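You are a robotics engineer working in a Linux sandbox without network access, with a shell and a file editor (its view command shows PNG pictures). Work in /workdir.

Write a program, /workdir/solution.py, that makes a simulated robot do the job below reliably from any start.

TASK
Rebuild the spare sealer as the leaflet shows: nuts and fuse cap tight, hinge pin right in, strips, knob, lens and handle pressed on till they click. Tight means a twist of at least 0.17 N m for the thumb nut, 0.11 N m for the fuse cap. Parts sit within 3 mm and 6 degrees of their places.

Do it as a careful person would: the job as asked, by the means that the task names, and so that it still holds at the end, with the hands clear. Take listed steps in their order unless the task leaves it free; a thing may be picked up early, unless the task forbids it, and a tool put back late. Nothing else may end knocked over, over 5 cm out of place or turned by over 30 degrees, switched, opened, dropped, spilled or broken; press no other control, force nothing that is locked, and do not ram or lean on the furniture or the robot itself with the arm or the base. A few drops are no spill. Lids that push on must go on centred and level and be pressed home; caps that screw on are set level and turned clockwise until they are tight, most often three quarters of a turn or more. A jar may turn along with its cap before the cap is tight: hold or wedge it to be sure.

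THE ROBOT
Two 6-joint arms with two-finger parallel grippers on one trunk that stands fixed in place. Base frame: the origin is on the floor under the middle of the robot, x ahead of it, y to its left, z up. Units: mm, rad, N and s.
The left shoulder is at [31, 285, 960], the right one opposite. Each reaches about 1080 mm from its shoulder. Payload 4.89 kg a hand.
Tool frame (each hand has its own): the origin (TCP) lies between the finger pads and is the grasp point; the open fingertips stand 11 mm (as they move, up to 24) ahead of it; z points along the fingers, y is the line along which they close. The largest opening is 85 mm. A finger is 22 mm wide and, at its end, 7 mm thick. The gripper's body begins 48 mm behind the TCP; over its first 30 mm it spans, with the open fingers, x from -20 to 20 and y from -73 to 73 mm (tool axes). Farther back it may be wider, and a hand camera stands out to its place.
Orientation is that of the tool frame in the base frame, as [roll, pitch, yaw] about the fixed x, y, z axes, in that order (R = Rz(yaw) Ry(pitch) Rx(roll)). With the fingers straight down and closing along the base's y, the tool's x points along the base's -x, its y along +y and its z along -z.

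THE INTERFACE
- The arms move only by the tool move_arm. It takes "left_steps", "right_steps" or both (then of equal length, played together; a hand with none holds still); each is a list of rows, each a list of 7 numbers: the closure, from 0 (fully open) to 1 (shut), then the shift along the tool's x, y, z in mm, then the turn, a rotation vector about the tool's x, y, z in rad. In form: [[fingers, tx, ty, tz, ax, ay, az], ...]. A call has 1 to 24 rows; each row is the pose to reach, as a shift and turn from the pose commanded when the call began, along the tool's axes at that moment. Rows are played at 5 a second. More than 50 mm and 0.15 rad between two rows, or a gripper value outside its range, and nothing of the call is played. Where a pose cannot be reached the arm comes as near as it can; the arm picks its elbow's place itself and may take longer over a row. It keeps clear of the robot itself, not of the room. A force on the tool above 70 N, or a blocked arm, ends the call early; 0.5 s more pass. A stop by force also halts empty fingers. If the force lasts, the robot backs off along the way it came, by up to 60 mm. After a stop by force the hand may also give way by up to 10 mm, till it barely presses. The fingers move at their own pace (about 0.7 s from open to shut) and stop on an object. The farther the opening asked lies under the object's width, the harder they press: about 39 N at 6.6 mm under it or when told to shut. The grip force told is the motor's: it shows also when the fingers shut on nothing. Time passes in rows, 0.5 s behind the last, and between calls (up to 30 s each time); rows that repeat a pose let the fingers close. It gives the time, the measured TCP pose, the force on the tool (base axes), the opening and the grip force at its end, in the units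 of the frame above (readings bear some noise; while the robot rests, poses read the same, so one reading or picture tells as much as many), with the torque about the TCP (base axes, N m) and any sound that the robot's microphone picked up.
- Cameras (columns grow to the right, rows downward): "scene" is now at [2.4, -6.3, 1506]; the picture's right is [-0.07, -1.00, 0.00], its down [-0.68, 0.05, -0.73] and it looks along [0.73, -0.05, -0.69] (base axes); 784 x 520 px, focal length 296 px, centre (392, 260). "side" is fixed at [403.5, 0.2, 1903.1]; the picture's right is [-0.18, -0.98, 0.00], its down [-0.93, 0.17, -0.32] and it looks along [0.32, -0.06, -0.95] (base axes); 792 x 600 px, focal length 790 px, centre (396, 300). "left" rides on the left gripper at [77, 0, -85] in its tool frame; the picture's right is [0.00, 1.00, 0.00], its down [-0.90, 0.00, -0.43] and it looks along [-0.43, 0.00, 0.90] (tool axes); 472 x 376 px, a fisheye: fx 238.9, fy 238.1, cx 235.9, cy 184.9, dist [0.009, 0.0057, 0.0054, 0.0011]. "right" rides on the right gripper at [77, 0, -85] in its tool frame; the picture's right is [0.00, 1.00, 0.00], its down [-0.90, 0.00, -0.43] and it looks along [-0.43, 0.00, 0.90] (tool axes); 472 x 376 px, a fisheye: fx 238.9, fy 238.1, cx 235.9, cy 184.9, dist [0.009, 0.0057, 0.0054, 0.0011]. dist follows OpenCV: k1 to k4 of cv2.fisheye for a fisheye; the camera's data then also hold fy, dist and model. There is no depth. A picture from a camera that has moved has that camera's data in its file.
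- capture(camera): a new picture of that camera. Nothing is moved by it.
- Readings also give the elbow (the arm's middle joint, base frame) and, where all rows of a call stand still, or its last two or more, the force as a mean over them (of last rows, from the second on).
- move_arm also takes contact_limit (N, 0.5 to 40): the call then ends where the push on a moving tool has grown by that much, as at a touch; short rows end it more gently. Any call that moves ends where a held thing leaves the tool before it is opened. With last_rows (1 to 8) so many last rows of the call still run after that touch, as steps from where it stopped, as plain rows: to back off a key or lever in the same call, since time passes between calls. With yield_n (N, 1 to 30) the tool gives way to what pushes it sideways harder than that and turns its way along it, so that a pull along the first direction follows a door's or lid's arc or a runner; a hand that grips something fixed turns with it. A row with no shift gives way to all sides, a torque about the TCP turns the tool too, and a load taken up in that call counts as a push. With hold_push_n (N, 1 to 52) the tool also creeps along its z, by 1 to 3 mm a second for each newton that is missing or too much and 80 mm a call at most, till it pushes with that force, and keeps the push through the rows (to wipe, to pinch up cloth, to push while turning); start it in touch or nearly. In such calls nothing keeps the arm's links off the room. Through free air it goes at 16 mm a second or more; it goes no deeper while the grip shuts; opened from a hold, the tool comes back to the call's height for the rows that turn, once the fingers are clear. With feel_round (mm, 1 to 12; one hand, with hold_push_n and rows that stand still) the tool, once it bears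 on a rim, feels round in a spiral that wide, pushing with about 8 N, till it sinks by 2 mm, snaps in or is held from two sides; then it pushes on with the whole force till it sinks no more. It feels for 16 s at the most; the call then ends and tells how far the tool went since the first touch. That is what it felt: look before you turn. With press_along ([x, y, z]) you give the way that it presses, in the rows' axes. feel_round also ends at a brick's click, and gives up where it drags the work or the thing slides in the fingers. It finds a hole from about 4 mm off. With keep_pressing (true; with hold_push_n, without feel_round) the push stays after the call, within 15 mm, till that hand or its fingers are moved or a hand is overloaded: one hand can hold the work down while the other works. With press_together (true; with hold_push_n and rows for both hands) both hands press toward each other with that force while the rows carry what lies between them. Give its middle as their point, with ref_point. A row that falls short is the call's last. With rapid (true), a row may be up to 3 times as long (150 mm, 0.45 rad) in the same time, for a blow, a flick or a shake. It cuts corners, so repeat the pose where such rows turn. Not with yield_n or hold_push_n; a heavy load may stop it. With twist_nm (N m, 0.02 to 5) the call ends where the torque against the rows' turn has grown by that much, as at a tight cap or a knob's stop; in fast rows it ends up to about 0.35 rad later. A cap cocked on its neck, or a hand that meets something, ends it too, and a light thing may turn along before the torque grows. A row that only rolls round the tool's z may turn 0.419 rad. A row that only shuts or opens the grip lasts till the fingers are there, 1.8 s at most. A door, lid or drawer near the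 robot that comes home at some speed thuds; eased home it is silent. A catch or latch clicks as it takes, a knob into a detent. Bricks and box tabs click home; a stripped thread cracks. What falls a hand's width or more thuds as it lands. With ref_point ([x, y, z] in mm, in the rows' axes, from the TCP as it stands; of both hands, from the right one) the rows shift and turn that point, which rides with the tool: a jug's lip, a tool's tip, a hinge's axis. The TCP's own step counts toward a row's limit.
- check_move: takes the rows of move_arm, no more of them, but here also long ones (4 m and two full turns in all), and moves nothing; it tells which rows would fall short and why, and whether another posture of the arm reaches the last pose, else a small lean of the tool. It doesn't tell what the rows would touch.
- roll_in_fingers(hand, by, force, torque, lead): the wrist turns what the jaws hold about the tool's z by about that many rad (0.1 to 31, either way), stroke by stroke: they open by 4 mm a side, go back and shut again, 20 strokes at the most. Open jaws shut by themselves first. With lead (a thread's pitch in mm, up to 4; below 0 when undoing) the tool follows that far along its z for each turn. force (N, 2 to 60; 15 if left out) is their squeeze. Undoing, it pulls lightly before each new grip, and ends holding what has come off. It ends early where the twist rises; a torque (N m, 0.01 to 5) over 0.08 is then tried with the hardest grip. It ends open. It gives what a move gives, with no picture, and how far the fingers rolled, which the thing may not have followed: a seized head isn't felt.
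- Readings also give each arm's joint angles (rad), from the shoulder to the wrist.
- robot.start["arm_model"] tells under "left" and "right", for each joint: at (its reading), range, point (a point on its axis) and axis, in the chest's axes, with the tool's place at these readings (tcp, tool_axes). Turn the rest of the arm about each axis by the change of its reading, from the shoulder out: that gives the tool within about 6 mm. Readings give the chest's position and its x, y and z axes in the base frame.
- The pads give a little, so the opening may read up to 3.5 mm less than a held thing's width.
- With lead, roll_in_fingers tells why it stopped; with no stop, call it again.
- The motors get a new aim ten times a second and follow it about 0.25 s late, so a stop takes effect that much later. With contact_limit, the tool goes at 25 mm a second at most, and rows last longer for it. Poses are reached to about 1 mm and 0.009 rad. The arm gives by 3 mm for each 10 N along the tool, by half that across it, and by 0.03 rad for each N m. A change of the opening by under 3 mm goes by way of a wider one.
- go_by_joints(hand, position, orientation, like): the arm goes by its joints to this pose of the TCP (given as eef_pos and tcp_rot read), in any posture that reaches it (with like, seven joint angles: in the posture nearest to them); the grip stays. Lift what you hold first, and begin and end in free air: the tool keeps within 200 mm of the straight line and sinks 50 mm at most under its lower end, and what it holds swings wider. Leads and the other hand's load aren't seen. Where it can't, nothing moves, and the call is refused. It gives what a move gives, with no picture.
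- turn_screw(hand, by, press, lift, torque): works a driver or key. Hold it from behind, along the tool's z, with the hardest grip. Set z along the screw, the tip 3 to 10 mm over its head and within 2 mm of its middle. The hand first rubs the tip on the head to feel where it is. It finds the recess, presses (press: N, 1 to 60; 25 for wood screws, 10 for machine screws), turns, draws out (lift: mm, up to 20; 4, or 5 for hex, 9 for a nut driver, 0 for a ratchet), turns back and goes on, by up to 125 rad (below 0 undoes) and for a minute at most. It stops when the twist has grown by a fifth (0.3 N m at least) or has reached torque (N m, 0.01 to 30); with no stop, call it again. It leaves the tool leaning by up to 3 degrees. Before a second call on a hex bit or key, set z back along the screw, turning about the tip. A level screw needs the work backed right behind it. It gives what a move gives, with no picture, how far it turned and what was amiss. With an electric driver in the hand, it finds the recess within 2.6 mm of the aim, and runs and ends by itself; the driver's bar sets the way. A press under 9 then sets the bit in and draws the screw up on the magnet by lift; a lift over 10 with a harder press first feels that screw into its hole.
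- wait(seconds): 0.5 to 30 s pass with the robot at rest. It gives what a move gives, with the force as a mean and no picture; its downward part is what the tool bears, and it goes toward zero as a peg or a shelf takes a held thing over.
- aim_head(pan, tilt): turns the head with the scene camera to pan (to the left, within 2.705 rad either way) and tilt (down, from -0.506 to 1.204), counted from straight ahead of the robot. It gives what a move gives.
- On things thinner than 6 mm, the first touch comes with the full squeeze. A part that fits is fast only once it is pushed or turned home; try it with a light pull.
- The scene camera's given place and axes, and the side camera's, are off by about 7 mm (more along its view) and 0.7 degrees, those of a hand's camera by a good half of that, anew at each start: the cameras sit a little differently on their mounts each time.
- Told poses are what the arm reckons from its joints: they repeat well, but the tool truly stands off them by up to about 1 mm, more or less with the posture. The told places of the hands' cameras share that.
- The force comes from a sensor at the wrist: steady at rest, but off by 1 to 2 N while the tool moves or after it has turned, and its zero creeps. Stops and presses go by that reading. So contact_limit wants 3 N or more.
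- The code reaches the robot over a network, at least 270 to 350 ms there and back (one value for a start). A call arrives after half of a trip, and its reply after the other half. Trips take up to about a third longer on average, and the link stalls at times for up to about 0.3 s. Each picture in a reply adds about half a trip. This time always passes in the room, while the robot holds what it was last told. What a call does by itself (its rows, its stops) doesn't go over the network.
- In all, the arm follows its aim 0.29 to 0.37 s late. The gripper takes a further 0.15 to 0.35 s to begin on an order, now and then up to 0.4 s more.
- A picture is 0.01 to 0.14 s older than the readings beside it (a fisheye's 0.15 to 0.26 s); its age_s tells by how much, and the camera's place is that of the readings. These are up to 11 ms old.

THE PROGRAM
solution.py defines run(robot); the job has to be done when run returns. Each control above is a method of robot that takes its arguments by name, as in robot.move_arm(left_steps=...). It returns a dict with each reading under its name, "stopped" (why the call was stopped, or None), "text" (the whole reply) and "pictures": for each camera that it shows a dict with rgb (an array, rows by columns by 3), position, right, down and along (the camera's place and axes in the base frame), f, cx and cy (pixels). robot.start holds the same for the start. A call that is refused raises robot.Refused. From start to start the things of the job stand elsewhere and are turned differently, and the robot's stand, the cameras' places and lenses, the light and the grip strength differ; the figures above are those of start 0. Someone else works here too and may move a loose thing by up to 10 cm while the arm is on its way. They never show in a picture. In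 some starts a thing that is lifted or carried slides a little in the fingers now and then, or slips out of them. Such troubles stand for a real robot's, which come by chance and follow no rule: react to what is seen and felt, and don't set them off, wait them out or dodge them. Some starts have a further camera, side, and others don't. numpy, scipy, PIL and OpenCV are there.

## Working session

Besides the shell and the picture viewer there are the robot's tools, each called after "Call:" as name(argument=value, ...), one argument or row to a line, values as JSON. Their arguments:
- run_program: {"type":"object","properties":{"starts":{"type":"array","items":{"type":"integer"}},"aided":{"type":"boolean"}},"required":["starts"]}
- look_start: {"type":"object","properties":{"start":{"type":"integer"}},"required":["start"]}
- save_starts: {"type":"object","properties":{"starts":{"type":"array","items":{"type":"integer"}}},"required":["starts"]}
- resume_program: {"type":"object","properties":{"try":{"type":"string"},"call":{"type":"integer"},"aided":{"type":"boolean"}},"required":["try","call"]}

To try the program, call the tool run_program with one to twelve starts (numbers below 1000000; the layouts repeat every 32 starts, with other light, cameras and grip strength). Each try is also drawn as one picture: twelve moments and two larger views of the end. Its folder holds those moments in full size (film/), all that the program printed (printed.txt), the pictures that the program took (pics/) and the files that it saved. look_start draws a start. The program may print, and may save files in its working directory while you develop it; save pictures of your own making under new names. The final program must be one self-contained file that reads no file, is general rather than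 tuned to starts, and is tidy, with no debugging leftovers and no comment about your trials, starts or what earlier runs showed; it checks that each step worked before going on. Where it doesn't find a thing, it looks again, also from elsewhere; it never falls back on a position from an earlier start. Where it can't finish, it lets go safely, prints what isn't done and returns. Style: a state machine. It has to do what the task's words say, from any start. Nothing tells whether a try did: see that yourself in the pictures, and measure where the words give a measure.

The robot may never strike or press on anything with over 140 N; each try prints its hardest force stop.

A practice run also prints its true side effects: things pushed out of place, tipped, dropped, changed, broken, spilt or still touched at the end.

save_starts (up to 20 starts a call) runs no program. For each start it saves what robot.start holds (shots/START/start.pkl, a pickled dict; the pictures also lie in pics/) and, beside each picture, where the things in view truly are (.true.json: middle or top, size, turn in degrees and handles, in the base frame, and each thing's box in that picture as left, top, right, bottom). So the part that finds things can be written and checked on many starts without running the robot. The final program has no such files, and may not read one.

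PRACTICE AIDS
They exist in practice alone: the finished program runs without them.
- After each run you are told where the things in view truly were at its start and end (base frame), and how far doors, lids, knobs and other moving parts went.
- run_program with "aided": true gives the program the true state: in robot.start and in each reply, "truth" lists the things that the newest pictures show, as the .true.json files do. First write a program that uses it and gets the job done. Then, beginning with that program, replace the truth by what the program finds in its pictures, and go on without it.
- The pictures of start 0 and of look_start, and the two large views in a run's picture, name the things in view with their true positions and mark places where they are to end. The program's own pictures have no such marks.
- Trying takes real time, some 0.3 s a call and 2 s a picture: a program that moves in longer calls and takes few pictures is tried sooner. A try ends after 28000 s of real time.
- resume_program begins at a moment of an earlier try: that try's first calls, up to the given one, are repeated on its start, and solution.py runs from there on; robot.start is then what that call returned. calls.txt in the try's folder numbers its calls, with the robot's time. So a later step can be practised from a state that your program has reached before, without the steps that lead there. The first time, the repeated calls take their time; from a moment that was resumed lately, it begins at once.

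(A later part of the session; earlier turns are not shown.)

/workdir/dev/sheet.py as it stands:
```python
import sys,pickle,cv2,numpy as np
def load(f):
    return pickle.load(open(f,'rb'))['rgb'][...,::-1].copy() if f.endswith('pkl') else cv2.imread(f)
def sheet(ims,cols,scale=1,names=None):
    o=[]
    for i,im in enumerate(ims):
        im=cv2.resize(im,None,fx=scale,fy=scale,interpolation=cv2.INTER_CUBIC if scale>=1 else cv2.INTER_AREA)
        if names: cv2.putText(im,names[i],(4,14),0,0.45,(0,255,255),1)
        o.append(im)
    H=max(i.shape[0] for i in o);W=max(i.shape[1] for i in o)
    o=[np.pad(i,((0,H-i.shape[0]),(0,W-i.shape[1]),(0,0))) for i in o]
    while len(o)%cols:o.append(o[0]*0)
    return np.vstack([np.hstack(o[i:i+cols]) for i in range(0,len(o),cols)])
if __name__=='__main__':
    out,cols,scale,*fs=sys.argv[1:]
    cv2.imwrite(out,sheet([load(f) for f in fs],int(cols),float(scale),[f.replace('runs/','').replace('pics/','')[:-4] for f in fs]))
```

```bash
cd /workdir && cat dev/p4_plan.py
```

```text
# --------------------------------------------------------------------------
# Obstacles, as heights over the bench
# --------------------------------------------------------------------------
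MAP_X, MAP_Y = np.arange(-420, 460), np.arange(-760, 760)
MARGINS = (1, 3, 5, 9)                     # sideways clearances ...
CRAMPED = np.array([0.0, 0.5, 1.6, 5.0, np.inf])   # ... and the cost of lacking none, one, ... or all of them


def relief(solids):
    """The heights of the solids, in tenths of a mm, on a 1 mm grid."""
    heights = np.zeros((len(MAP_X), len(MAP_Y)), np.int16)
    for shape in (Shape(s) for s in solids if s.colour):
        reach = np.abs(shape.R[0]) @ shape.half[0]
        i, j = (slice(*np.searchsorted(axis, [c - r, c + r + 1]))
                for axis, c, r in zip((MAP_X, MAP_Y), shape.centre[0], reach))
        grid = lattice(MAP_X[i], MAP_Y[j], 600)
        top = np.maximum(600 - shape.cast(grid.reshape(-1, 3), -Z)[0], 0).reshape(grid.shape[:2])
        heights[i, j] = np.maximum(heights[i, j], top * 10)
    return heights


def cells(points):
    i = np.clip(points[..., 0] + np.float32(0.5 - MAP_X[0]), 0, len(MAP_X) - 1).astype(np.int32)
    j = np.clip(points[..., 1] + np.float32(0.5 - MAP_Y[0]), 0, len(MAP_Y) - 1).astype(np.int32)
    return i * len(MAP_Y) + j


def widened(image, radius):
    shape = cv2.MORPH_ELLIPSE if radius < 10 else cv2.MORPH_RECT
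    return cv2.dilate(image, cv2.getStructuringElement(shape, (2 * radius + 1,) * 2))


def carried(tools, points):
    """The same points at each of several poses."""
    tools = tools.astype(np.float32)
    return points.astype(np.float32) @ tools[:, :3, :3].transpose(0, 2, 1) + tools[:, None, :3, 3]


def skin(shape, spacing):
    """Points all over the surface of a shape."""
    found = []
    for s in shape.solids:
        axes = [np.linspace(-1, 1, int(np.ceil(2 * h / spacing)) + 1) for h in s.half]
        p = np.stack(np.meshgrid(*axes), axis=-1).reshape(-1, 3)
        p = p[np.abs(p).max(1) > 0.999]
        if s.is_round:
            p[:, :2] = unit(p[:, :2]) * np.abs(p[:, :2]).max(1, keepdims=True)
        found.append(apply(s.T, p * s.half))
    points = np.vstack(found)
    return points[shape.distance(points) > -0.4]


@lru_cache(maxsize=64)
def hull(width, play):
    """Points on a gripper that opens from a width by some play; the foremost come first."""
    solids = gripper(width + play).solids
    pads = skin(Shape(*solids[0:2], *solids[6:8]), 7.5) + Z * (tip_ahead(width) - tip_ahead(width + play))
    pads = pads[(pads[:, 2] > tip_ahead(width) - 9) | (np.abs(pads[:, 0]) > 10)]
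    inner = pads[np.abs(pads[:, 1]) < (width + play) / 2 + 0.1] * (1, width / max(width + play, 1), 1)
    points = np.vstack([pads, inner, skin(Shape(*solids[2:6], *solids[8:12]), 15), skin(Shape(*solids[12:]), 36)])
    return points[np.argsort(-points[:, 2], kind='stable')].astype(np.float32)


class Terrain:
    def __init__(self, heights):
        layers = [heights]
        for radius in np.diff((0, *MARGINS)):
            layers.append(widened(layers[-1], radius))
        self.near = cv2.merge(layers[1:]).reshape(-1, len(MARGINS))
        self.wide = widened(layers[-1], 10).ravel()
        self.far = widened(layers[-1], 55).ravel()

    def cramp(self, tools, points):
        """The cost of having so little room at each pose; infinite where the points touch something."""
        lacking = np.zeros(len(tools), int)
        for some in np.split(points, (16, 80, 240, 400)):
            todo = np.flatnonzero(lacking < len(MARGINS))
            for batch in np.array_split(todo, len(todo) // 2000 + 1):
                p = carried(tools[batch], some)
                low = self.near.take(cells(p), axis=0) > (p[..., 2:] * 10 - 12).astype(np.int16)
                lacking[batch] = np.maximum(lacking[batch], low.any(1).sum(1))
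        return CRAMPED[lacking]

    def rise(self, tools, points):
        """By how much each pose must be lifted for the points to pass well over everything."""
        p = carried(tools, points)
        return (self.wide[cells(p)] / 10 + 14 - p[..., 2]).max(1)


# --------------------------------------------------------------------------
# What an arm can reach
# --------------------------------------------------------------------------
ARM_BASE = np.array([60.0, -420.0, 960.0])     # of the right arm; the left one is its mirror image
UPPER_ARM, FOREARM, SIDESTEP, WRIST, TOOL = 425.0, 392.0, 134.0, 100.0, 242.0
ROLL_LIMIT = 2.88
MOST_TILT = 61 * DEG


class Arm:
    def __init__(self, name, bench):
        self.name, self.side = name, 1 if name == 'left' else -1
        self.bench = bench                 # the bench frame in the base frame, as this arm reckons it
        self.mirror = np.array([1, -self.side, 1])

    @property
    def base(self):
        return apply(inverse(self.bench), ARM_BASE * self.mirror)

    def posture(self, tools):
        """For poses of the tool: the last joint's angle, the reach to spare and points in wrist and forearm."""
        tools = self.bench @ tools
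        x, z, p = (tools[:, :3, k] * self.mirror for k in (0, 2, 3))
        wrist = p - TOOL * z - ARM_BASE
        pan = np.arctan2(wrist[:, 1], wrist[:, 0]) - np.arcsin(np.minimum(SIDESTEP / norm(wrist[:, :2]), 1))
        across = np.c_[-np.sin(pan), np.cos(pan), 0 * pan]
        out = unit(np.cross(z, across))
        roll = np.arctan2(np.sum(np.cross(x, out) * z, 1), -np.sum(x * out, 1))
        knuckle = wrist - WRIST * out
        end = knuckle - SIDESTEP * across
        spare = np.minimum(UPPER_ARM + FOREARM - norm(end), norm(end) - 230)
        links = np.stack([wrist, knuckle, end, 0.8 * end], axis=1)
        return roll, spare, apply(inverse(self.bench), (links + ARM_BASE) * self.mirror)

    def strain(self, tools, terrain, retreat=np.zeros(3)):
        """The cost of taking each pose and retreating from it; infinite where the arm cannot."""
        roll, spare, links = self.posture(tools)
        spare = np.minimum(spare, self.posture(pose(retreat) @ tools)[1])
        tilt = np.arccos(np.clip(-tools[:, 2, 2], -1, 1))
        able = (spare > 2) & (np.abs(roll) < ROLL_LIMIT) & (tilt < MOST_TILT)
        able &= (links[..., 2] - 72 > terrain.far[cells(links)] / 10).all(1)
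        cost = np.square(tilt / (35 * DEG)) + 1.5 * ramp(spare, 25, 0) ** 2 + 0.06 * roll ** 2
        return np.where(able, cost, np.inf)

    def route(self, start, goal, terrain, points):
        """Poses from above the start to above the goal that keep the points clear and the wrist in range."""
        rolls = self.posture(np.array([start, goal]))[0]
        a, b = start[:3, 2], goal[:3, 2]
        tilt = unit(np.cross(a, b)) * np.arctan2(norm(np.cross(a, b)), a @ b)
        way = goal[:3, 3] - start[:3, 3]
        length = norm(way) + 150 * (norm(tilt) + abs(rolls[1] - rolls[0]))
        shares = np.linspace(0, 1, int(length / 12) + 2)
        path = np.array([pose(start[:3, 3] + s * way, turn(tilt * s) @ start[:3, :3]) for s in shares])
        spins = self.side * (self.posture(path)[0] - np.interp(shares, (0, 1), rolls))
        path = np.array([T @ flat(0, 0, 0, spin) for T, spin in zip(path, spins)])
        for _ in range(4):
            least = path[:, 2, 3] + terrain.rise(path, points)
            z = np.maximum(path[:, 2, 3], (least - 0.6 * length * np.abs(shares - shares[:, None])).max(1))
            path[:, 2, 3] = np.minimum(np.maximum.accumulate(z), np.maximum.accumulate(z[::-1])[::-1])
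            inward = (self.base - path[:, :3, 3])[:, :2]
            lack = np.maximum(4 - self.posture(path)[1], 0) * np.sign(norm(inward) - 600)
            path[:, :2, 3] += 1.1 * lack[:, None] * unit(inward)
        return path

    def viewpoint(self, target, eye, terrain):
        """The tool pose that shows the target from as near the wanted eye as may be, and its cost."""
        target, eye = np.asarray(target, float), np.asarray(eye, float)
        inward = unit((self.base - eye) * (1, 1, 0))
        mounts = np.array([flat(0, 0, 0, a * DEG) @ pose(R=turn(-X * lean)) @ inverse(CAMERA)
                           for a in range(0, 360, 10) for lean in (0.05, 0.2)])
        tools, costs = [], []
        for back, up in product((0, 20, 45, 80, 120, 180, 260), (0, 40, 90)):
            place = eye + back * inward + up * Z
            along = unit(target - place)
            right = unit(np.cross(X, along))
            tools.append(pose(place, np.c_[right, np.cross(along, right), along]) @ mounts)
            costs.append(np.full(len(mounts), (back + up) / 25))
        tools = np.vstack(tools)
        costs = np.concatenate(costs) + self.strain(tools, terrain)
        able = np.isfinite(costs)
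        costs[able] += np.where(terrain.rise(tools[able], hull(OPENING, 0)) > 0, np.inf, 0)
        return tools[costs.argmin()], costs.min()

    def resting(self):
        """A pose drawn back to the arm's own side, high over everything."""
        place = self.base + (260, self.side * 330, 170)
        return pose(place, turn(Z * self.side * 65 * DEG) @ DOWN)


# --------------------------------------------------------------------------
# Choosing how to hold a part
# --------------------------------------------------------------------------
RELEASE = 4                                # the fingers let go by opening this much
DETOUR = 2.0                               # the cost of setting a part down on the way


@lru_cache(maxsize=None)
def likenesses(kind):
    """The turns after which a part looks the same."""
    return np.array([flat(0, 0, 0, 2 * np.pi * k / kind.turns) for k in range(kind.turns)])


@lru_cache(maxsize=None)
def holds(kind):
    """The ways to hold a part: tool pose in its frame, width, cost and a number shared by like directions."""
    found = []
    pitches = np.arange(-180, 180, 7.5) * DEG
    sides = (0,) if kind.turns > 1 else (0, np.pi)
    for family, (grip, side, pitch) in enumerate(product(kind.grips, sides, pitches)):
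        length, height = np.ptp(grip.along), np.ptp(grip.up)
        if length > 50 and abs(pitch) > MOST_TILT:
            continue
        face = lattice(np.arange(grip.along[0], grip.along[1] + 1), np.arange(*grip.up, 0.5) + 0.25, 0)
        face = face.reshape(-1, 3)[:, [0, 2, 1]]
        enough = 2 * min(height, 13) * min(length + 1, PAD[0])
        R = turn(Y * pitch) @ turn(Z * side) @ DOWN
        middle = face.mean(0) * (1, 0, 0) + Z * np.clip(np.mean(grip.up) + 30 * np.cos(pitch), *grip.up)
        if length > 50:
            places = [(middle * (0, 0, 1) + X * x, abs(x) * kind.shape.radius / 3000) for x in range(-90, 91, 10)
                      if grip.along[0] <= x <= grip.along[1]]
        else:
            places = [(middle + R[:, 0] * a, abs(a) / 5) for a in np.array([0, 4, -4, 7, -7]) * (1 + length / 30)]
        for (place, cost), depth in product(places, (2.5, 4, 5.5, 7, 8.5, 10, 11.5, 13.5, 16, 19, 22)):
            tip = place + depth * R[:, 2]
            q = (face - tip) @ R
            touch = np.sum((np.abs(q[:, 0]) < PAD[0] / 2 - 0.5) & (q[:, 2] < 0) & (q[:, 2] > -PAD[1])) / enough
            if touch > 0.48 and tip[2] - PAD[0] / 2 * abs(np.sin(pitch)) > grip.floor:
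                G = flat(0, 0, 0, grip.yaw) @ pose(tip - tip_ahead(grip.width) * R[:, 2], R)
                found.append((G, grip.width, cost + 5 * (1 - min(touch, 1)) ** 2 + 0.3 / touch, family))
    G, width, cost, family = (np.array(column) for column in zip(*found))
    behind = hull(OPENING / 2, 0)
    behind = behind[(behind[:, 2] < -45) & (behind[:, 2] > -135) & (np.abs(behind[:, 1]) < 25)]
    free = np.array([kind.shape.distance(apply(T, behind)).min() > 6 for T in G])
    return G[free], width[free], cost[free], family[free]


class Site:
    """A pose of a part, with each arm's best tool pose and its cost for each way of holding it there."""

    def __init__(self, kind, T, arms, terrain, play, retreat, leans=(0,)):
        G, width, own_cost, _ = holds(kind)
        self.kind, self.T, self.play = kind, T, play
        self.turns = np.vstack([about(Z * (kind.grips[0].up[1] - 5), X * a * DEG) @ likenesses(kind) for a in leans])
        poses = T @ self.turns
        up = poses[:, 2, :3] @ G[:, :3, :3]
        apt = (-up[..., 2] > np.cos(MOST_TILT)) & (np.abs(up[..., 1]) < 0.1 + max(leans) * DEG)
        hold, like = np.nonzero(apt)
        tools = poses[like] @ G[hold]
        strains = [arm.strain(tools, terrain, retreat) for arm in arms]
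        able = np.isfinite(strains).any(0)
        cost = own_cost[hold] / 2 + 10 * np.abs(tools[:, 2, 1])
        for w in set(width):
            some = able & (width[hold] == w)
            cost[some] += terrain.cramp(tools[some], hull(w, play))
        eyes = (tools @ CAMERA)[:, :3, 3] + retreat
        cost += 1.5 * (TALL.cast(eyes, apply(T, kind.shape.middle) - eyes).min(0) < 0.9)
        self.cost, self.like = {}, {}
        for arm, strain in zip(arms, strains):
            table = np.full(apt.shape, np.inf)
            table[hold, like] = cost + strain
            self.cost[arm], self.like[arm] = table.min(1), table.argmin(1)


class Leg:
    """The best way to carry a part from one site to another in one hold."""

    def __init__(self, source, goal):
        costs = {arm: source.cost[arm] + goal.cost[arm] for arm in source.cost}
        self.hand = min(costs, key=lambda arm: costs[arm].min())
        hold = costs[self.hand].argmin()
        self.cost = costs[self.hand][hold]
        self.hold, self.width = (column[hold] for column in holds(source.kind)[:2])
        self.turn_at_source, self.turn_at_goal = (site.turns[site.like[self.hand][hold]] for site in (source, goal))
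        self.source, self.goal = source, goal


def free_spots(kind, stances, terrain, arms, near, count=14):
    """Poses on the bare table, with room around them, that are handy for all of these arms."""
    places = lattice(np.arange(BENCH_X[0] + 35, 140, 20), np.arange(-480, 480, 20), 0).reshape(-1, 3)
    spots = np.array([shifted(T, p - apply(T, kind.shape.middle) * (1, 1, 0)) for T in stances for p in places])
    points = carried(spots, skin(kind.shape, 14))
    spots = spots[(terrain.wide[cells(points)].max(1) == 0) & (points[..., 0].min(1) > BENCH_X[0] + 20)]
    centres = carried(spots, kind.shape.middle[None])[:, 0, :2]
    cost = norm(centres - near[:2]) / 8 + sum(np.maximum(norm(centres - arm.base[:2]) - 800, 0) for arm in arms)
    for _ in range(min(count, len(spots))):
        best = cost.argmin()
        yield spots[best]
        cost += 60 * (norm(centres - centres[best]) < 50) * (np.abs(spots[:, :3, 1] @ spots[best, :3, 1]) > 0.9)
        cost[best] = np.inf


def plan(step, T, arms, terrain, stances):
    """The first leg of the best way to bring a part from T to its place, and whether it is the only one."""
    kind, way = step.kind, step.seat[:3, 2]
    goal = Site(kind, shifted(step.seat, way * step.short), arms, terrain, RELEASE, way * (step.entry + 10))
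    leans = (0,) if kind.turns == ROUND else range(-24, 25, 8) if kind in (BAR, STRIP) else (-8, 0, 8)
    options = []
    for play, raised, penalty in ((12, 0, 0), (7, 0, 1.5), (4, 0, 4), (12, 3.5, 6)):
        source = Site(kind, shifted(T, Z * raised), arms, terrain, play, Z * 50, leans)
        direct = Leg(source, goal)
        options.append((direct.cost + penalty, direct, True))
        if direct.cost < 5:
            break
        ends = [min(arms, key=lambda arm: site.cost[arm].min()) for site in (source, goal)]
        least = source.cost[ends[0]].min() + goal.cost[ends[1]].min() + penalty + DETOUR
        if least < min(option[0] for option in options):
            for place in free_spots(kind, stances, terrain, ends, T[:3, 3]):
                spot = Site(kind, place, arms, terrain, 12, Z * 50)
                first = Leg(source, spot)
                options.append((first.cost + Leg(spot, goal).cost + penalty + DETOUR, first, False))
    cost, leg, last = min(options, key=lambda option: option[0])
    return (leg, last) if np.isfinite(cost) else (None, False)


def gripped(H):
    """A part's pose in the tool frame once the closing fingers have centred it."""
    H = about(Z * 15, np.cross(H[:3, 1], Y) * np.sign(H[1, 1])) @ H
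    return shifted(H, -Y * H[1, 3])


def pressing_pose(step, favoured, arms, terrain):
    """An arm, and its pose with the shut fingertips on a part that is home."""
    top = apply(step.seat, Z * step.kind.shape.edges[0][:, 2].max())
    if step.fix is Fix.PUSH:
        turns = [turn(X * a * DEG) @ turn(Y * b * DEG) @ turn(Z * c) @ DOWN
                 for a, b, c in product(range(-40, 41, 10), range(-40, 1, 10), (0, np.pi))]
        tools = np.array([pose(top - 4 * Z - R @ (PAD[0] / 2 * np.sign(R[0, 0]), 0, tip_ahead(0)), R) for R in turns])
    else:
        turns = [turn(Z * a * DEG) @ turn(X * b * DEG) @ DOWN for a, b in product(range(0, 360, 15), range(-30, 31, 5))]
        tools = np.array([pose(top - R @ (0, -7.5 * np.sign(R[2, 1].round(3)), tip_ahead(0)), R) for R in turns])
    cramp = terrain.cramp(tools, hull(0, 0))
    costs = {arm: arm.strain(tools, terrain, 20 * step.seat[:3, 2]) + cramp + (arm is not favoured) for arm in arms}
    arm = min(arms, key=lambda arm: costs[arm].min())
    return arm, tools[costs[arm].argmin()]


ARC_STEP = 2 * np.pi / 45


def screwing_arc(step, favoured, arms, terrain):
    """An arm, and its poses along the longest clockwise stroke on a nut or cap that is home."""
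    grip = step.kind.grips[0]
    options = []
    for pitch in np.array([0, 5, -5, 10, -10, 18, -18]) * DEG:
        R = turn(Y * pitch) @ DOWN
        hold = pose(Z * max(grip.up[1] - 16, 1.5) - tip_ahead(grip.width) * R[:, 2], R)
        tools = np.array([step.seat @ flat(0, 0, 0, -k * ARC_STEP) @ hold for k in range(45)])
        room = np.isfinite(terrain.cramp(tools, hull(grip.width, 7)))
        for arm in arms:
            able = room & np.isfinite(arm.strain(tools, terrain, Z * 35))
            for first in np.flatnonzero(able & ~np.roll(able, 1)):
                count = np.roll(able, -first).argmin()
                worth = count + 6 * (arm is favoured) - 40 * abs(pitch)
                options.append((worth, arm, np.roll(tools, -first, axis=0)[:count]))
    return max(options, key=lambda option: option[0])[1:]
```

```bash
cd /workdir && cat dev/p5_hand.py dev/p6_bench.py
```

```text
# --------------------------------------------------------------------------
# Moving a hand
# --------------------------------------------------------------------------
class Mishap(Exception):
    """Something did not go as it should; the step is taken up again from a fresh look."""


def between(start, goal, step, angle=0.14):
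    """Poses along the straight way to a goal, no farther apart than a step and an angle."""
    way, swing = goal[:3, 3] - start[:3, 3], turn_vector(goal[:3, :3] @ start[:3, :3].T)
    n = int(max(norm(way) / step, norm(swing) / angle)) + 1
    return [pose(start[:3, 3] + way * k / n, turn(swing * k / n) @ start[:3, :3]) for k in range(1, n + 1)]


def apart(A, B):
    """The distance and the angle between two poses."""
    return norm(A[:3, 3] - B[:3, 3]), norm(turn_vector(A[:3, :3] @ B[:3, :3].T))


def thinned(path, step, angle):
    """As few poses along a path as keep within a step and an angle of each other."""
    dense = [T for A, B in zip(path, path[1:]) for T in between(A, B, step / 6, angle / 6)]
    kept = [path[0]]
    for T, following in zip(dense, dense[1:]):
        distance, swing = apart(kept[-1], following)
        if distance > step or swing > angle:
            kept.append(T)
    return kept[1:] + [path[-1]]


class Hand(Arm):
    def __init__(self, robot, name, bench):
        super().__init__(name, bench)
        self.robot = robot
        self.mount = np.eye(4)             # from the camera's told pose to its true one
        self.tint = None
        self.clicked = self.parked = False
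        self.reply = robot.start
        self.aim = self.reckoned()         # the commanded pose, in the base frame
        self.opening = min(self.gap, OPENING)

    def reading(self, name):
        return np.asarray(self.reply[f'{self.name}_{name}'], float)

    def reckoned(self):
        roll, pitch, yaw = self.reading('tcp_rot')
        return pose(self.reading('eef_pos'), turn(Z * yaw) @ turn(Y * pitch) @ turn(X * roll))

    @property
    def T(self):
        return inverse(self.bench) @ self.aim

    @property
    def actual(self):
        """The tool's pose at its measured place."""
        return inverse(self.bench) @ pose(self.reading('eef_pos'), self.aim[:3, :3])

    @property
    def gap(self):
        return float(self.reading('finger_gap'))

    @property
    def force(self):
        return self.reading('force') @ self.bench[:3, :3]

    def follow(self, poses, opening=None, **options):
        """Play poses as rows. Gives the reason if the call was stopped."""
        self.opening = self.opening if opening is None else float(np.clip(opening, 0, OPENING))
        for first in range(0, len(poses), 24):
            some = poses[first:first + 24]
            moves = inverse(self.T) @ np.array(some)
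            rows = [[1 - self.opening / OPENING, *map(float, (*M[:3, 3], *turn_vector(M[:3, :3])))] for M in moves]
            self.reply = self.robot.move_arm(**{f'{self.name}_steps': rows}, **options)
            self.clicked |= 'click' in self.reply['text']
            self.aim = self.bench @ some[-1]
            distance, angle = apart(self.aim, self.reckoned())
            if self.reply['stopped'] or 'hold_push_n' in options or distance > 12 or angle > 0.06:
                turned = angle > 0.015 or 'feel_round' in options
                self.aim = self.reckoned() if turned else pose(self.reading('eef_pos'), self.aim[:3, :3])
                if self.reply['stopped'] or 'hold_push_n' not in options:
                    return self.reply['stopped'] or 'the arm fell short'
        return None

    def move(self, goal, step=20.0, opening=None, **options):
        return self.follow(between(self.T, goal, step), opening, **options)

    def shift(self, way, step=20.0, opening=None, **options):
        return self.move(shifted(self.T, way), step, opening, **options)

    def jaws(self, opening):
        self.follow([self.T], opening)

    def push(self, way, force, rows, **options):
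        along = [float(a) for a in way @ self.T[:3, :3]]
        return self.follow([self.T] * rows, hold_push_n=force, press_along=along, **options)

    def travel(self, goal, terrain, opening=None, load=None):
        """Go to a pose over the top of everything; load holds points of a carried part, in the tool frame."""
        widths = {round(self.gap), round(self.gap if opening is None else opening)}
        points = np.vstack([hull(min(w, OPENING), 0) for w in widths] + ([] if load is None else [load]))
        path = self.route(self.T, goal, terrain, points)
        self.parked = False
        angle = 0.3 if load is None else 0.14
        poses = between(self.T, path[0], 25) + thinned(path, 46, angle) + between(path[-1], goal, 15)
        stopped = self.follow(poses + [goal], opening, rapid=load is None)
        if stopped:
            raise Mishap(f'the {self.name} hand was held up: {stopped}')

    def look(self):
        picture = self.robot.capture(camera=self.name)['pictures'][self.name]
        told = camera_pose(picture)
        self.aim = told @ inverse(CAMERA)
        fingers = Shape(*gripper(min(self.gap, OPENING)).moved(inverse(CAMERA @ self.mount))[:14])
        view = View(picture, inverse(self.bench) @ told @ self.mount, fingers, self.tint)
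        self.tint = view.tint if self.tint is None else self.tint
        return view

    def calibrate(self, views, sigma, reaches):
        """Fit this arm's bench frame (x, y, z, yaw) and its camera's mount to views of the sealer."""
        def placed(x):
            return self.bench @ flat(*x[:4]), pose(x[4:7] + self.mount[:3, 3], turn(x[7:]) @ self.mount[:3, :3])

        def cameras(x):
            bench, mount = placed(x)
            return [inverse(bench) @ view.told @ mount for view in views]

        x, support, _ = adjust(LANDMARKS, views, cameras, (*sigma, 3, 3, 6, 0.007, 0.007, 0.007), reaches, None, 330)
        for view, C in zip(views, cameras(x)):
            view.C = C
        self.bench, self.mount = placed(x)
        return support
# --------------------------------------------------------------------------
# What lies where
# --------------------------------------------------------------------------
SEARCH_ORDER = (COVER, HANDLE, TIMER, BAR, ELEMENT, STRIP, ARM, LENS, NUT, BUFFER, BUSH, CAP, KNOB, PIN, FUSE)
RAISED = {BAR: (12,), ELEMENT: (8, 18), ARM: (10,), PIN: (10,)}    # heights of the racks for long parts
LEAST_SUPPORT = {ARM: 0.36, CAP: 0.38, NUT: 0.4, BAR: 0.4, BUFFER: 0.42, PIN: 0.44, FUSE: 0.47, TIMER: 0.5,
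                 COVER: 0.5, KNOB: 0.5, LENS: 0.5, ELEMENT: 0.5, HANDLE: 0.55, STRIP: 0.55, BUSH: 0.55}


def upright_stances(kind):
    """The ways in which a part is laid out."""
    lying = pose((0, 0, 4), turn(Y * 85 * DEG)) if kind is PIN else np.eye(4)
    sweep = 2 * np.pi / (1 if kind is PIN else kind.turns)
    yaws = np.linspace(0, sweep, int(sweep * (kind.shape.radius / 12 + 2.5)) + 1, endpoint=False)
    return [flat(0, 0, z, yaw) @ lying for yaw in yaws for z in (0, *RAISED.get(kind, ()))]


def levelled(kind, T):
    """A long part's pose, rolled so that the faces for the pads stand upright."""
    if kind not in RAISED:
        return T
    axis = T[:3, 2 if kind is PIN else 0]
    return about(apply(T, kind.shape.middle), -axis * np.arctan(T[2, 1] / np.cross(axis, T[:3, 1])[2])) @ T


@dataclass(eq=False)
class Part:
    kind: Kind
    T: np.ndarray = None                   # None while its place is not known
    fitted: bool = False

    @property
    def centre(self):
        return apply(self.T, self.kind.shape.middle)

    @property
    def solids(self):
        return [s for s in self.kind.shape.moved(self.T) if s.colour]


class Bench:
    def __init__(self, leaflet):
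        self.leaflet = leaflet
        self.parts = [Part(step.kind) for step in STEPS]
        self.clutter = np.full((len(MAP_X), len(MAP_Y)), 650, np.int16)

    def fixed(self):
        return [*FIXTURES.solids, *LEAFLET_STAND.moved(self.leaflet)]

    def loose(self, without=None):
        return [s for part in self.parts if part is not without and part.T is not None for s in part.solids]

    def heights(self, without=None):
        return np.maximum(relief(self.fixed() + self.loose(without)), self.clutter)

    def terrain(self, without=None):
        return Terrain(self.heights(without))

    def airspace(self, without=None):
        """The terrain for passing over; it leaves room for small parts wherever they may have got to."""
        return Terrain(np.maximum(self.heights(without), 330))

    def screens(self, place, radius, without=None):
        """The things that may hide what lies within a radius of a place."""
        solids = [s for s in self.fixed() + self.loose(without) if s.colour and s is not BODY]
        return Shape(BODY, *(s for s in solids if Shape(s).distance(place)[0] < radius + 50))

    def fit_leaflet(self, views):
        L = self.leaflet
        found = match(LEAFLET, L, views, (20, 20, 0, 0, 0.02, 0.1), (14, *COARSE), TALL, L[:3, 3], L[:3, :3], 700)
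        if found.support > 0.3:
            self.leaflet = found.T

    def fit(self, part, T, views):
        """Fit a part that lies near T to the views that show it best."""
        shape = part.kind.shape
        centre, probes = apply(T, shape.middle), apply(T, shape.edges[0][::5])
        screens = self.screens(centre, shape.radius, part)
        views = sorted(views, key=lambda v: norm(v.C[:3, 3] - centre) - 500 * v.shows(probes, screens).mean())[:5]
        leans = part.kind in RAISED
        sigma = (5, 5, 8 * leans, 0.05 * leans, 0.1 * leans, 0.1)
        found = match(shape, T, views, sigma, COARSE, screens, axes=turn(Z * yaw_of(T)))
        found.T = levelled(part.kind, found.T)
        return found

    def confirm(self, part, view):
        """A part's pose from one close view, or None if it is not where it was."""
        shape = part.kind.shape
        found = match(shape, part.T, [view], (2, 2, 0, 0, 0, 0.03), COARSE, self.screens(part.centre, shape.radius, part))
        print('CONFIRM', xyzr(found.T @ inverse(part.T))[3:], found.T[:3, 3] - part.T[:3, 3], found.support, found.seen)
        return found.T if found.support > 0.6 * LEAST_SUPPORT[part.kind] else None

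    def seek(self, part, atlas, stances):
        """Look for a part; it gets its pose if it is found."""
        part.T = None
        shape, others = part.kind.shape, self.loose()
        taken = widened(relief(others + FEET + LEAFLET_STAND.moved(self.leaflet)), 3).ravel()
        allowed = taken[cells(lattice(atlas.xs, atlas.ys, 0))] == 0
        trials = atlas.propose(shape, stances, 10 if shape.radius < 40 else 4, allowed)
        if part.kind in (ARM, TIMER, PIN):
            trials += [about(apply(T, shape.middle), Z * np.pi) @ T for T in trials[:3]]
        solid, core = Shape(*SEALER.solids, *others), skin(shape, 6)
        fits = [self.fit(part, T, atlas.views) for T in trials]
        fits = [m for m in fits if m.seen > 0.8 and solid.distance(apply(m.T, core)).min() > -3]
        self.fits = fits
        best = max(fits, key=lambda m: m.support, default=None)
        if best and best.support > LEAST_SUPPORT[part.kind]:
            part.T = best.T

    def atlas(self, views, x_span=BENCH_X, y_span=BENCH_Y):
        stand = Shape(*(Solid(s.T, s.half + 2.5, False, s.colour) for s in LEAFLET_STAND.moved(self.leaflet)))
        for view in views:
            view.blank(stand, view.C)
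        return Atlas(views, x_span, y_span, 2, TALL)

    def survey(self, views):
        """Find all parts that are not yet fitted, and whatever else lies on the table."""
        atlas = self.atlas(views)
        todo = sorted((p for p in self.parts if not p.fitted), key=lambda p: SEARCH_ORDER.index(p.kind))
        for part in todo:
            part.T = None
        for part in todo:
            self.seek(part, atlas, upright_stances(part.kind))
        covered = np.ones(self.clutter.shape, np.uint8)
        table = cv2.resize(atlas.layer('table', 0), None, fx=2, fy=2)
        i, j = BENCH_X[0] - MAP_X[0], BENCH_Y[0] - MAP_Y[0]
        covered[i:i + table.shape[0], j:j + table.shape[1]] = table < 0.25
        covered[:i] = 0
        covered[widened(relief(self.fixed() + self.loose()), 9) > 0] = 0
        self.clutter = cv2.morphologyEx(covered, cv2.MORPH_OPEN, np.ones((9, 9))) * np.int16(550)
        self.clutter[i:, np.abs(MAP_Y) > 640] = 1100
        self.clutter[np.ix_(MAP_X > 90, np.abs(MAP_Y) > 660)] = 2900
```

```bash
cd /workdir && cat dev/p7_job.py; cat dev/e_debug.py; cat dev/lib.py dev/ov.py dev/build.py
```

```text
# --------------------------------------------------------------------------
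# The job
# --------------------------------------------------------------------------
# Camera places and the points looked at, for the left hand; the right one mirrors them.
NEAR_VIEWS = (((-90, 110, 300), (-50, 60, 50)), ((-95, 130, 175), (0, 110, 50)), ((-5, 205, 190), (0, 115, 50)),
              ((100, 130, 220), (55, 110, 30)), ((-10, 25, 185), (0, 120, 50)))
WIDE_VIEWS = (((110, 30, 230), (100, 30, 0)), ((-130, 70, 260), (-130, 70, 0)), ((-320, 100, 240), (-220, 100, 0)),
              ((-270, 290, 240), (-190, 290, 0)), ((-180, 480, 270), (-140, 470, 0)), ((40, 470, 270), (40, 470, 0)),
              ((110, 290, 250), (90, 290, 0)))
TRIES = 7                                  # for each step


class State(Enum):
    FIND_SEALER = auto()
    CALIBRATE = auto()
    PLAN = auto()
    SEARCH = auto()
    PICK = auto()
    SET_DOWN = auto()
    INSERT = auto()
    PRESS = auto()
    SCREW = auto()
    CHECK = auto()
    RECOVER = auto()
    FINISH = auto()
    DONE = auto()


class Job:
    """Each state is a method that does its work and names the next state."""

    def __init__(self, robot):
        self.robot = robot
        self.hands, self.bench = [], None
        self.index = self.mishaps = 0
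        self.leg, self.last_leg = None, False
        self.held = None                   # the carried part's pose in the tool frame

    @property
    def step(self):
        return STEPS[self.index]

    @property
    def part(self):
        return self.bench.parts[self.index]

    def run(self):
        state = State.FIND_SEALER
        while state is not State.DONE:
            try:
                state = getattr(self, state.name.lower())()
            except (Mishap, self.robot.Refused) as trouble:
                print(f'{self.step.kind.name}: {trouble}')
                self.mishaps += 1
                state = State.RECOVER if self.mishaps < TRIES else State.FINISH

    # ----- Looking -----
    def park(self, hand):
        if not hand.parked:
            hand.travel(hand.resting(), self.bench.airspace())
            hand.parked = True

    def engage(self, hand):
        """Only one hand is over the bench at a time."""
        for other in self.hands:
            if other is not hand:
                self.park(other)
        return hand

    def views(self, hand, sights):
        airspace, views = self.bench.airspace(), []
        for eye, target in sights:
            tool, cost = hand.viewpoint(target, eye, airspace)
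            if np.isfinite(cost):
                self.engage(hand).travel(tool, airspace, OPENING)
                views.append(hand.look())
        return views

    def find_sealer(self):
        start = self.robot.start
        ahead, tilt = start['head pan, tilt']
        fingers = Shape(*gripper(OPENING).moved(inverse(CAMERA))[:14])
        pictures = {name: picture for name, picture in start['pictures'].items() if name != 'side'}
        for pan in ahead + np.array([0, 0.35, -0.35, 0.7, -0.7]):
            if pan != ahead:
                self.robot.aim_head(pan=float(pan), tilt=float(tilt))
                pictures.update(self.robot.capture(camera='scene')['pictures'])
            guess = flat(0, 0, BENCH_HEIGHT, pan) @ flat(860, 0, 0)
            views = [View(p, inverse(guess) @ camera_pose(p), None if name == 'scene' else fingers)
                     for name, p in pictures.items()]
            atlas = Atlas(views, (-600, 400), (-700, 700), 10, farthest=2000)
            trials = atlas.propose(LANDMARKS, [flat(0, 0, 0, a * DEG) for a in range(-90, 90, 6)], 2)
            fits = [match(LANDMARKS, T, views, (20, 20, 0, 0, 0, 0.1), COARSE, farthest=2000) for T in trials]
            sealer = max(fits, key=lambda m: m.support, default=None)
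            if sealer and sealer.support > 0.12:
                break
        else:
            print('The sealer was not found.')
            return State.FINISH
        for view in views:
            view.C = inverse(sealer.T) @ view.C
            error = match(LANDMARKS, np.eye(4), [view], (5, 5, 5, 0.012, 0.012, 0.012), COARSE,
                          centre=view.C[:3, 3], farthest=2000)
            view.C = inverse(error.T) @ view.C
        fits = [match(LEAFLET, flat(140, y, 0), views, (80, 80, 0, 0, 0, 0.3), (25, 18, 12, *COARSE), TALL,
                      farthest=2000) for y in (-60, 60)]
        self.bench = Bench(max(fits, key=lambda m: m.support).T)
        self.hands = [Hand(self.robot, name, guess @ sealer.T) for name in ('left', 'right')]
        return State.CALIBRATE

    def calibrate(self):
        overview = []
        for hand in self.hands:
            near = self.views(hand, np.multiply(NEAR_VIEWS, (1, hand.side, 1)))
            hand.bench = hand.bench @ match(LANDMARKS, np.eye(4), near[:1], (12, 12, 0, 0, 0, 0.04), (12, *COARSE)).T
            if hand.calibrate(near, (8, 8, 3, 0.02), COARSE) < 0.35:
                print(f'The {self.name} camera does not show the sealer.')
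                return State.FINISH
            wide = self.views(hand, np.multiply(WIDE_VIEWS, (1, hand.side, 1)))
            overview += near[::3] + wide
            self.bench.fit_leaflet(overview)
        self.bench.survey(overview)
        return State.PLAN

    def search(self):
        views = [view for hand in self.hands for view in self.views(hand, np.multiply(WIDE_VIEWS, (1, hand.side, 1)))]
        self.bench.survey(views)
        if self.part.T is None:
            raise Mishap('not found')
        return State.PLAN

    # ----- Fetching -----
    def plan(self):
        part = self.part
        if part.T is None:
            return State.SEARCH
        stances = [T for T in upright_stances(part.kind) if T[2, 3] < 5]
        self.leg, self.last_leg = plan(self.step, part.T, self.hands, self.bench.terrain(part),
                                       stances[::max(1, len(stances) // 8)])
        if self.leg is None:
            raise Mishap('no way to take it was found')
        return State.PICK

    def pick(self):
        part, leg, hand = self.part, self.leg, self.engage(self.leg.hand)
        opening = leg.width + leg.source.play
        above = shifted(part.T @ leg.turn_at_source @ leg.hold, Z * 30)
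        airspace = self.bench.airspace()
        wide = max(opening, 60)
        above = shifted(above, Z * max(airspace.rise(above[None], hull(wide, 0))[0], 0))
        hand.travel(above, airspace, wide)
        found = self.bench.confirm(part, hand.look())
        if found is None:
            part.T = None
            raise Mishap('it is no longer where it was')
        part.T, moved = found, apart(found, part.T)
        if moved[0] > 3 or moved[1] * part.kind.shape.radius > 4:
            return State.PLAN
        tool = part.T @ leg.turn_at_source @ leg.hold
        hand.move(shifted(tool, Z * (above[2, 3] - tool[2, 3])), opening=opening)
        if hand.move(tool, 4, contact_limit=5):
            if hand.actual[2, 3] - tool[2, 3] > 3.5:
                raise Mishap('the fingers met something on the way down')
            hand.shift(Z * 0.3)
        hand.jaws(0)
        if not self.holding():
            raise Mishap('the fingers did not get it')
        self.held = gripped(inverse(hand.actual) @ part.T @ leg.turn_at_source)
        return State.INSERT if self.last_leg else State.SET_DOWN

    def holding(self):
        return max(self.leg.width - 4, 1.5) < self.leg.hand.gap < self.leg.width + 4

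    def carry(self, T):
        """Bring the held part to a pose."""
        load = apply(self.held, skin(self.part.kind.shape, 12))
        self.leg.hand.travel(T @ inverse(self.held), self.bench.airspace(self.part), load=load)
        if not self.holding():
            raise Mishap('it slipped out of the fingers')

    def let_go(self, T):
        """Open the fingers, leaving the part at T, and lift them clear."""
        hand = self.leg.hand
        hand.jaws(self.leg.width + RELEASE)
        self.part.T, self.held = T, None
        self.lift(hand)

    def lift(self, hand):
        hand.shift(Z * max(self.bench.terrain().rise(hand.T[None], hull(60, 0))[0], 0))

    def set_down(self):
        hand, T = self.leg.hand, self.leg.goal.T @ self.leg.turn_at_goal
        self.carry(shifted(T, Z * 12))
        if not hand.shift(-Z * 20, 2, contact_limit=3):
            raise Mishap('it did not meet the table')
        self.let_go(self.leg.goal.T)
        return State.PLAN

    # ----- Fitting -----
    def seat_in(self, view, in_front):
        """Where a view shows the step's seat."""
        step = self.step
        base = next((p for p in self.bench.parts if p.kind is step.base), None)
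        screens = Shape(*self.bench.screens(step.seat[:3, 3], 150, self.part).solids, *in_front)
        sealer = match(SEALER, np.eye(4), [view], (1, 1, 0.4, 0, 0, 0.003), FINE, screens, step.seat[:3, 3], farthest=260)
        if base is None:
            return sealer.T @ step.seat
        planned = STEPS[self.bench.parts.index(base)].seat
        found = match(base.kind.shape, sealer.T @ base.T, [view], (1, 1, 0, 0, 0, 0.01), COARSE[1:], screens)
        return found.T @ inverse(planned) @ step.seat

    def see_held(self, view):
        """Measure how the part lies in the fingers."""
        hand, shape = self.leg.hand, self.part.kind.shape
        T, across = hand.T @ self.held, hand.T[:3, 1]
        axes = np.c_[np.cross(across, Z), across, Z]
        pads = apply(hand.T, Z * (tip_ahead(hand.gap) - 5))
        firm = match(shape, T, [view], (1, 0.6, 0.15, 0.004, 0.015, 0.008), COARSE[1:], None, pads, axes)
        slid = match(shape, T, [view], (5, 0.6, 3, 0.004, 0.15, 0.008), (22, 15, *COARSE), None, pads, axes)
        found = slid if slid.support > 1.15 * firm.support + 0.03 else firm
        self.held = inverse(hand.T) @ found.T

    def line_up(self, heights):
        """Bring the held part in line with its seat, by sight. Gives the seat as seen."""
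        hand, step = self.leg.hand, self.step
        for height in heights:
            view = hand.look()
            self.see_held(view)
            seat = self.seat_in(view, step.kind.shape.moved(hand.T @ self.held))
            hand.move(seat @ flat(0, 0, step.entry + height) @ self.leg.turn_at_goal @ inverse(self.held), 4)
        return seat

    def height_over(self, seat):
        return (inverse(seat) @ self.leg.hand.actual @ self.held)[2, 3]

    def insert(self):
        hand, step = self.leg.hand, self.step
        way = -step.seat[:3, 2]
        self.carry(step.seat @ flat(0, 0, step.entry + 10) @ self.leg.turn_at_goal)
        seat = self.line_up((4, 2))
        hand.clicked = False
        for _ in range(2):
            end = step.short if step.short else -1.5
            hand.shift(way * (self.height_over(seat) - end), 2, contact_limit=4)
            if self.height_over(seat) < step.short + step.thread + 1.3:
                break
            hand.push(way, 8, 2, feel_round=3)
            if self.height_over(seat) < step.short + step.thread + 1.3:
                break
        if step.fix is Fix.CLICK and not hand.clicked:
            hand.push(way, 25, 6)
        if self.height_over(seat) > step.short + step.thread + 3:
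            raise Mishap('it did not go in')
        self.let_go(step.seat)
        return {Fix.SCREW: State.SCREW, Fix.REST: State.CHECK}.get(step.fix, State.PRESS)

    def press(self):
        step, part = self.step, self.part
        way = -step.seat[:3, 2]
        if step.fix is Fix.CLICK and self.leg.hand.clicked:
            return State.CHECK
        hand, tool = pressing_pose(step, self.leg.hand, self.hands, self.bench.terrain(part))
        self.engage(hand).travel(shifted(tool, -way * (step.short + 9)), self.bench.airspace(), 0)
        hand.clicked = False
        hand.move(shifted(tool, way * 2), 2, contact_limit=6)
        for force in (20, 35, 50) if step.fix is Fix.CLICK else (12,):
            hand.push(way, force, 6)
            if hand.clicked:
                break
        left = (tool - hand.actual)[:3, 3] @ way
        hand.shift(-way * 6)
        self.lift(hand)
        self.leg.hand = hand
        if left > 2:
            raise Mishap('it could not be pressed home')
        return State.CHECK

    def screw(self):
        step, part = self.step, self.part
        hand, arc = screwing_arc(step, self.leg.hand, self.hands, self.bench.terrain(part))
        width = step.kind.grips[0].width
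        self.engage(hand).travel(shifted(arc[0], Z * 35), self.bench.airspace(), 50)
        self.leg.hand = hand
        seat = self.seat_in(hand.look(), part.solids)
        arc = seat @ inverse(step.seat) @ arc
        sweep = (len(arc) - 1) * ARC_STEP
        stroke = [shifted(T, Z * step.pitch * (sweep - k * ARC_STEP) / (2 * np.pi)) for k, T in enumerate(arc)]
        hand.jaws(width + 7)
        hand.move(stroke[0], 5, contact_limit=6)
        for _ in range(int(1.5 * 2 * np.pi * step.thread / step.pitch / sweep) + 2):
            hand.jaws(0)
            if hand.follow(stroke[1:], twist_nm=2 * step.torque):
                break
            hand.jaws(width + 7)
            hand.follow(stroke[-4::-3] + stroke[:1], rapid=True)
        else:
            raise Mishap('it does not get tight')
        hand.jaws(width + 7)
        self.lift(hand)
        return State.CHECK

    def check(self):
        hand, part, step = self.leg.hand, self.part, self.step
        hand.jaws(70)
        view = hand.look()
        seat = self.seat_in(view, part.solids)
        screens = self.bench.screens(part.centre, part.kind.shape.radius, part)
        found = match(part.kind.shape, seat, [view], (1.5, 1.5, 1.5, 0.01, 0.02, 0.02), COARSE, screens)
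        print('CHECK', step.kind.name, xyzr(inverse(seat) @ found.T), found.support, found.seen)
        part.fitted, self.mishaps = True, 0
        if self.index == len(STEPS) - 1:
            return State.FINISH
        self.index += 1
        return State.PLAN

    # ----- Trouble, and the end -----
    def recover(self):
        return State.FINISH

    def finish(self):
        for hand in self.hands:
            hand.jaws(hand.gap + 4)
            self.park(hand)
        print('Not done:', [p.kind.name for p in self.bench.parts if not p.fitted])
        return State.DONE


def run(robot):
    Job(robot).run()
import sys,pickle,time,traceback,os
np.set_printoptions(precision=2,suppress=True,linewidth=200)
def xyzr(T): return np.r_[T[:3,3],turn_vector(T[:3,:3])/DEG]
class Spy:
    def __init__(s,r): s.r=r; s.start=r.start; s.Refused=r.Refused; s.n=0; s.job=None; s.t=0
    def truth(s,o):
        j=s.job
        if 'truth' in o and j.hands and j.leg:
            tt=o['truth']; tt=tt['things'] if isinstance(tt,dict) else tt
            return [apply(inverse(j.leg.hand.bench),np.array(t['centre'],float)).round(1).tolist() for t in tt if t['name']==j.step.kind.name]
        return ''
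    def move_arm(s,**k):
        s.n+=1; o=s.r.move_arm(**k); n='left' if 'left_steps' in k else 'right'; rows=k.pop(n+'_steps'); s.t=o['time']
        h=[h for h in s.job.hands if h.name==n][0]
        extra={a:b for a,b in o.items() if not a.startswith(('left_','right_','chest','head')) and a not in('time','stopped','text','pictures','truth')}
        print(f"   #{s.n} t{o['time']} {n[0]} rows{len(rows)} {k} ->",apply(inverse(h.bench),np.array(o[n+'_eef_pos'])),'F',o[n+'_force'],'M',o[n+'_wrist_torque'],'gap',o[n+'_finger_gap'],o[n+'_grasp_force'],(o['stopped'] or '')[:70],extra or '','REACH' if 'out of reach' in o['text'] else '')
        return o
    def capture(s,**k):
        s.n+=1; o=s.r.capture(**k); print(f'   #{s.n} capture',k['camera'],s.truth(o)); return o
    def __getattr__(s,a):
        s.n+=1; return getattr(s.r,a)
def _wrap(cls,name,before=None,after=None):
    f=getattr(cls,name)
    def g(self,*a,**k):
        c=before(self,*a,**k) if before else None
        r=f(self,*a,**k)
        if after: after(self,c,r,*a,**k)
        return r
    setattr(cls,name,g)
def _save(j,n):
    print(f'== {n} {j.index} {j.step.kind.name} t{j.robot.t} call{j.robot.n} cpu{time.process_time():.0f}')
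    if n in('plan','recover','finish') and j.bench:
        os.makedirs('st',exist_ok=True)
        pickle.dump(dict(index=j.index,parts=[(p.T,p.fitted) for p in j.bench.parts],L=j.bench.leaflet,clutter=cv2.imencode('.png',j.bench.clutter.astype(np.uint16))[1],hands=[(h.name,h.bench,h.mount,h.tint,h.parked) for h in j.hands]),open(f'st/{j.robot.n}.pkl','wb'))
for _s in State:
    if hasattr(Job,_s.name.lower()): _wrap(Job,_s.name.lower(),lambda j,n=_s.name.lower():_save(j,n))
_wrap(Job,'plan',None,lambda j,c,r:j.leg and j.part.T is not None and print('PLAN',j.leg.hand.name,round(j.leg.cost,1),'last',j.last_leg,'play',j.leg.source.play,'hold',j.leg.hold[:3,3],'pitch',round(np.arctan2(-j.leg.hold[0,2],-j.leg.hold[2,2])/DEG),'part',xyzr(j.part.T)))
_wrap(Job,'see_held',lambda j,*a,**k:j.held,lambda j,c,r,*a,**k:print('HELD',j.held[:3,3]-c[:3,3],xyzr(j.held@inverse(c))[3:]))
_wrap(Job,'seat_in',None,lambda j,c,r,*a:print('SEAT',r[:3,3]-j.step.seat[:3,3],xyzr(r@inverse(j.step.seat))[5].round(2)))
_wrap(Job,'height_over',None,lambda j,c,r,seat:print('OVER',xyzr(inverse(seat@j.leg.turn_at_goal)@j.leg.hand.actual@j.held)))
_wrap(Hand,'calibrate',None,lambda h,c,r,*a:print('CAL',xyzr(h.bench),xyzr(h.mount),r))
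_wrap(Bench,'seek',None,lambda b,c,r,p,*a:print('SEEK',p.kind.name,None if p.T is None else xyzr(p.T),np.sort([m.support for m in b.fits])[::-1][:3]))
_match=match
def match(shape,T,views,*a,**k):
    m=_match(shape,T,views,*a,**k)
    if len(views)==1 and _spy.job.leg and shape is not SEALER:
        v=views[0]; im=cv2.resize(v.rgb[...,::-1],None,fx=2,fy=2,interpolation=cv2.INTER_CUBIC)
        for q in v.project(apply(m.T,shape.outline(apply(inverse(m.T),v.C[:3,3]))[0]))*2+.5:
            if np.abs(q).max()<3000: cv2.circle(im,tuple(np.round(q*16).astype(int)),10,(255,0,255),-1,cv2.LINE_AA,4)
        os.makedirs('ov',exist_ok=True); cv2.imwrite(f'ov/{_spy.n}.jpg',im); print(f'      match {m.support:.2f} seen {m.seen:.2f}',m.T[:3,3]-T[:3,3],xyzr(m.T@inverse(T))[3:])
    return m
RESUME=None
def run(robot):
    global _spy
    out=sys.stdout; sys.stdout=open('log.txt','w',buffering=1)
    _spy=Spy(robot); j=_spy.job=Job(_spy)
    if RESUME:
        d=pickle.load(open(RESUME,'rb')); j.index=d['index']; j.bench=Bench(d['L']); j.bench.clutter=cv2.imdecode(d['clutter'],-1).astype(np.int16)
        for p,(T,f) in zip(j.bench.parts,d['parts']): p.T,p.fitted=T,f
        for n,B,M,ti,pk in d['hands']:
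            h=Hand(_spy,n,B); h.mount,h.tint,h.parked=M,ti,pk; j.hands.append(h)
        j.find_sealer=lambda:State.PLAN
    try: j.run()
    except Exception: traceback.print_exc(file=sys.stdout); raise
    finally: sys.stdout=out
import os
os.environ['OPENBLAS_NUM_THREADS']='1'
import glob,pickle,json,time,sys
for _f in sorted(glob.glob('/workdir/dev/p[0-9]_*.py')): exec(compile(open(_f).read(),_f,'exec'))
from sheet import sheet
np.set_printoptions(precision=2,suppress=True,linewidth=170)
def draw(v,items,centre=None,r=None,size=400,text=''):
    """items: list of (shape,T)"""
    uv=np.vstack([v.project(apply(T,sh.outline(apply(inverse(T),v.C[:3,3]))[0])) for sh,T in items])
    if centre is None: c=(uv.max(0)+uv.min(0))/2; r=r or np.ptp(uv,axis=0).max()/2+10
    elif len(centre)==2: c=np.array(centre,float)
    else: c=v.project(np.array(centre,float))
    k=size/2/r; A=np.array([[k,0,size/2-k*c[0]],[0,k,size/2-k*c[1]]])
    im=cv2.warpAffine(v.rgb[...,::-1].copy(),A,(size,size),flags=cv2.INTER_CUBIC)
    for q in (uv-c)*k+size/2:
        if np.abs(q).max()<3000: cv2.circle(im,tuple(np.round(q*16).astype(int)),10,(255,0,255),-1,cv2.LINE_AA,4)
    cv2.putText(im,text,(3,12),0,0.42,(0,255,255),1)
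    return im
def xyzr(T): return np.r_[T[:3,3],turn_vector(T[:3,:3])/DEG]
def true_things(s):
    return list({(t['name'],tuple(t['centre'])):t for f in glob.glob(f'/workdir/shots/{s%32}/pics/*.true.json') for t in json.load(open(f))['things']}.values())
def survey(s):
    run,cal=pickle.load(open('/workdir/dev/cal.pkl','rb'))[s]
    d=pickle.load(open(run+'/survey.pkl','rb')); vs=[]; ti={}
    for p in d['data']:
        if p['rep']==0:
            B,M=cal[p['hand']]
            v=View(p,inverse(B)@camera_pose(p)@M,Shape(*gripper(85).moved(inverse(CAMERA@M))[:14]),ti.get(p['hand'])); ti.setdefault(p['hand'],v.tint); v.i=p['i']; v.hand=p['hand']; vs.append(v)
    B=cal['right'][0]
    return vs,B,inverse(B)@d['S']@d['L']
import sys,cv2,glob,numpy as np
from sheet import sheet
run,mode,*ns=sys.argv[1:]
ims=[]
for n in ns:
    r=run
    if ':' in n: r,n=n.split(':')
    r=glob.glob(f'/workdir/runs/{r}')[0]
    f=glob.glob(f'{r}/ov/{n}.jpg') if n[-1]!='r' else []
    im=cv2.imread(f[0]) if f else cv2.resize(cv2.imread(glob.glob(f'{r}/pics/{int(n.rstrip("r")):03d}_*.png')[0]),None,fx=2,fy=2,interpolation=cv2.INTER_CUBIC)
    ims.append({'c':im[320:640,312:632],'m':cv2.resize(im[150:710,192:752],(390,390),interpolation=cv2.INTER_AREA),'f':cv2.resize(im,(520,414),interpolation=cv2.INTER_AREA)}[mode])
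cv2.imwrite('/workdir/v/a.png',sheet(ims,min(len(ims),{'c':5,'m':4,'f':3}[mode]),1,ns))
import glob,sys
def source(): return '\n\n'.join(open(f).read().rstrip('\n')+'\n' for f in sorted(glob.glob('/workdir/dev/p[0-9]_*.py')))
if __name__=='__main__':
    s=source()
    for f in sys.argv[1:]: s+='\n\n'+open(f).read()
    open('/workdir/solution.py','w').write(s); compile(s,'solution.py','exec'); print(len(s.split('\n')),'lines')
```

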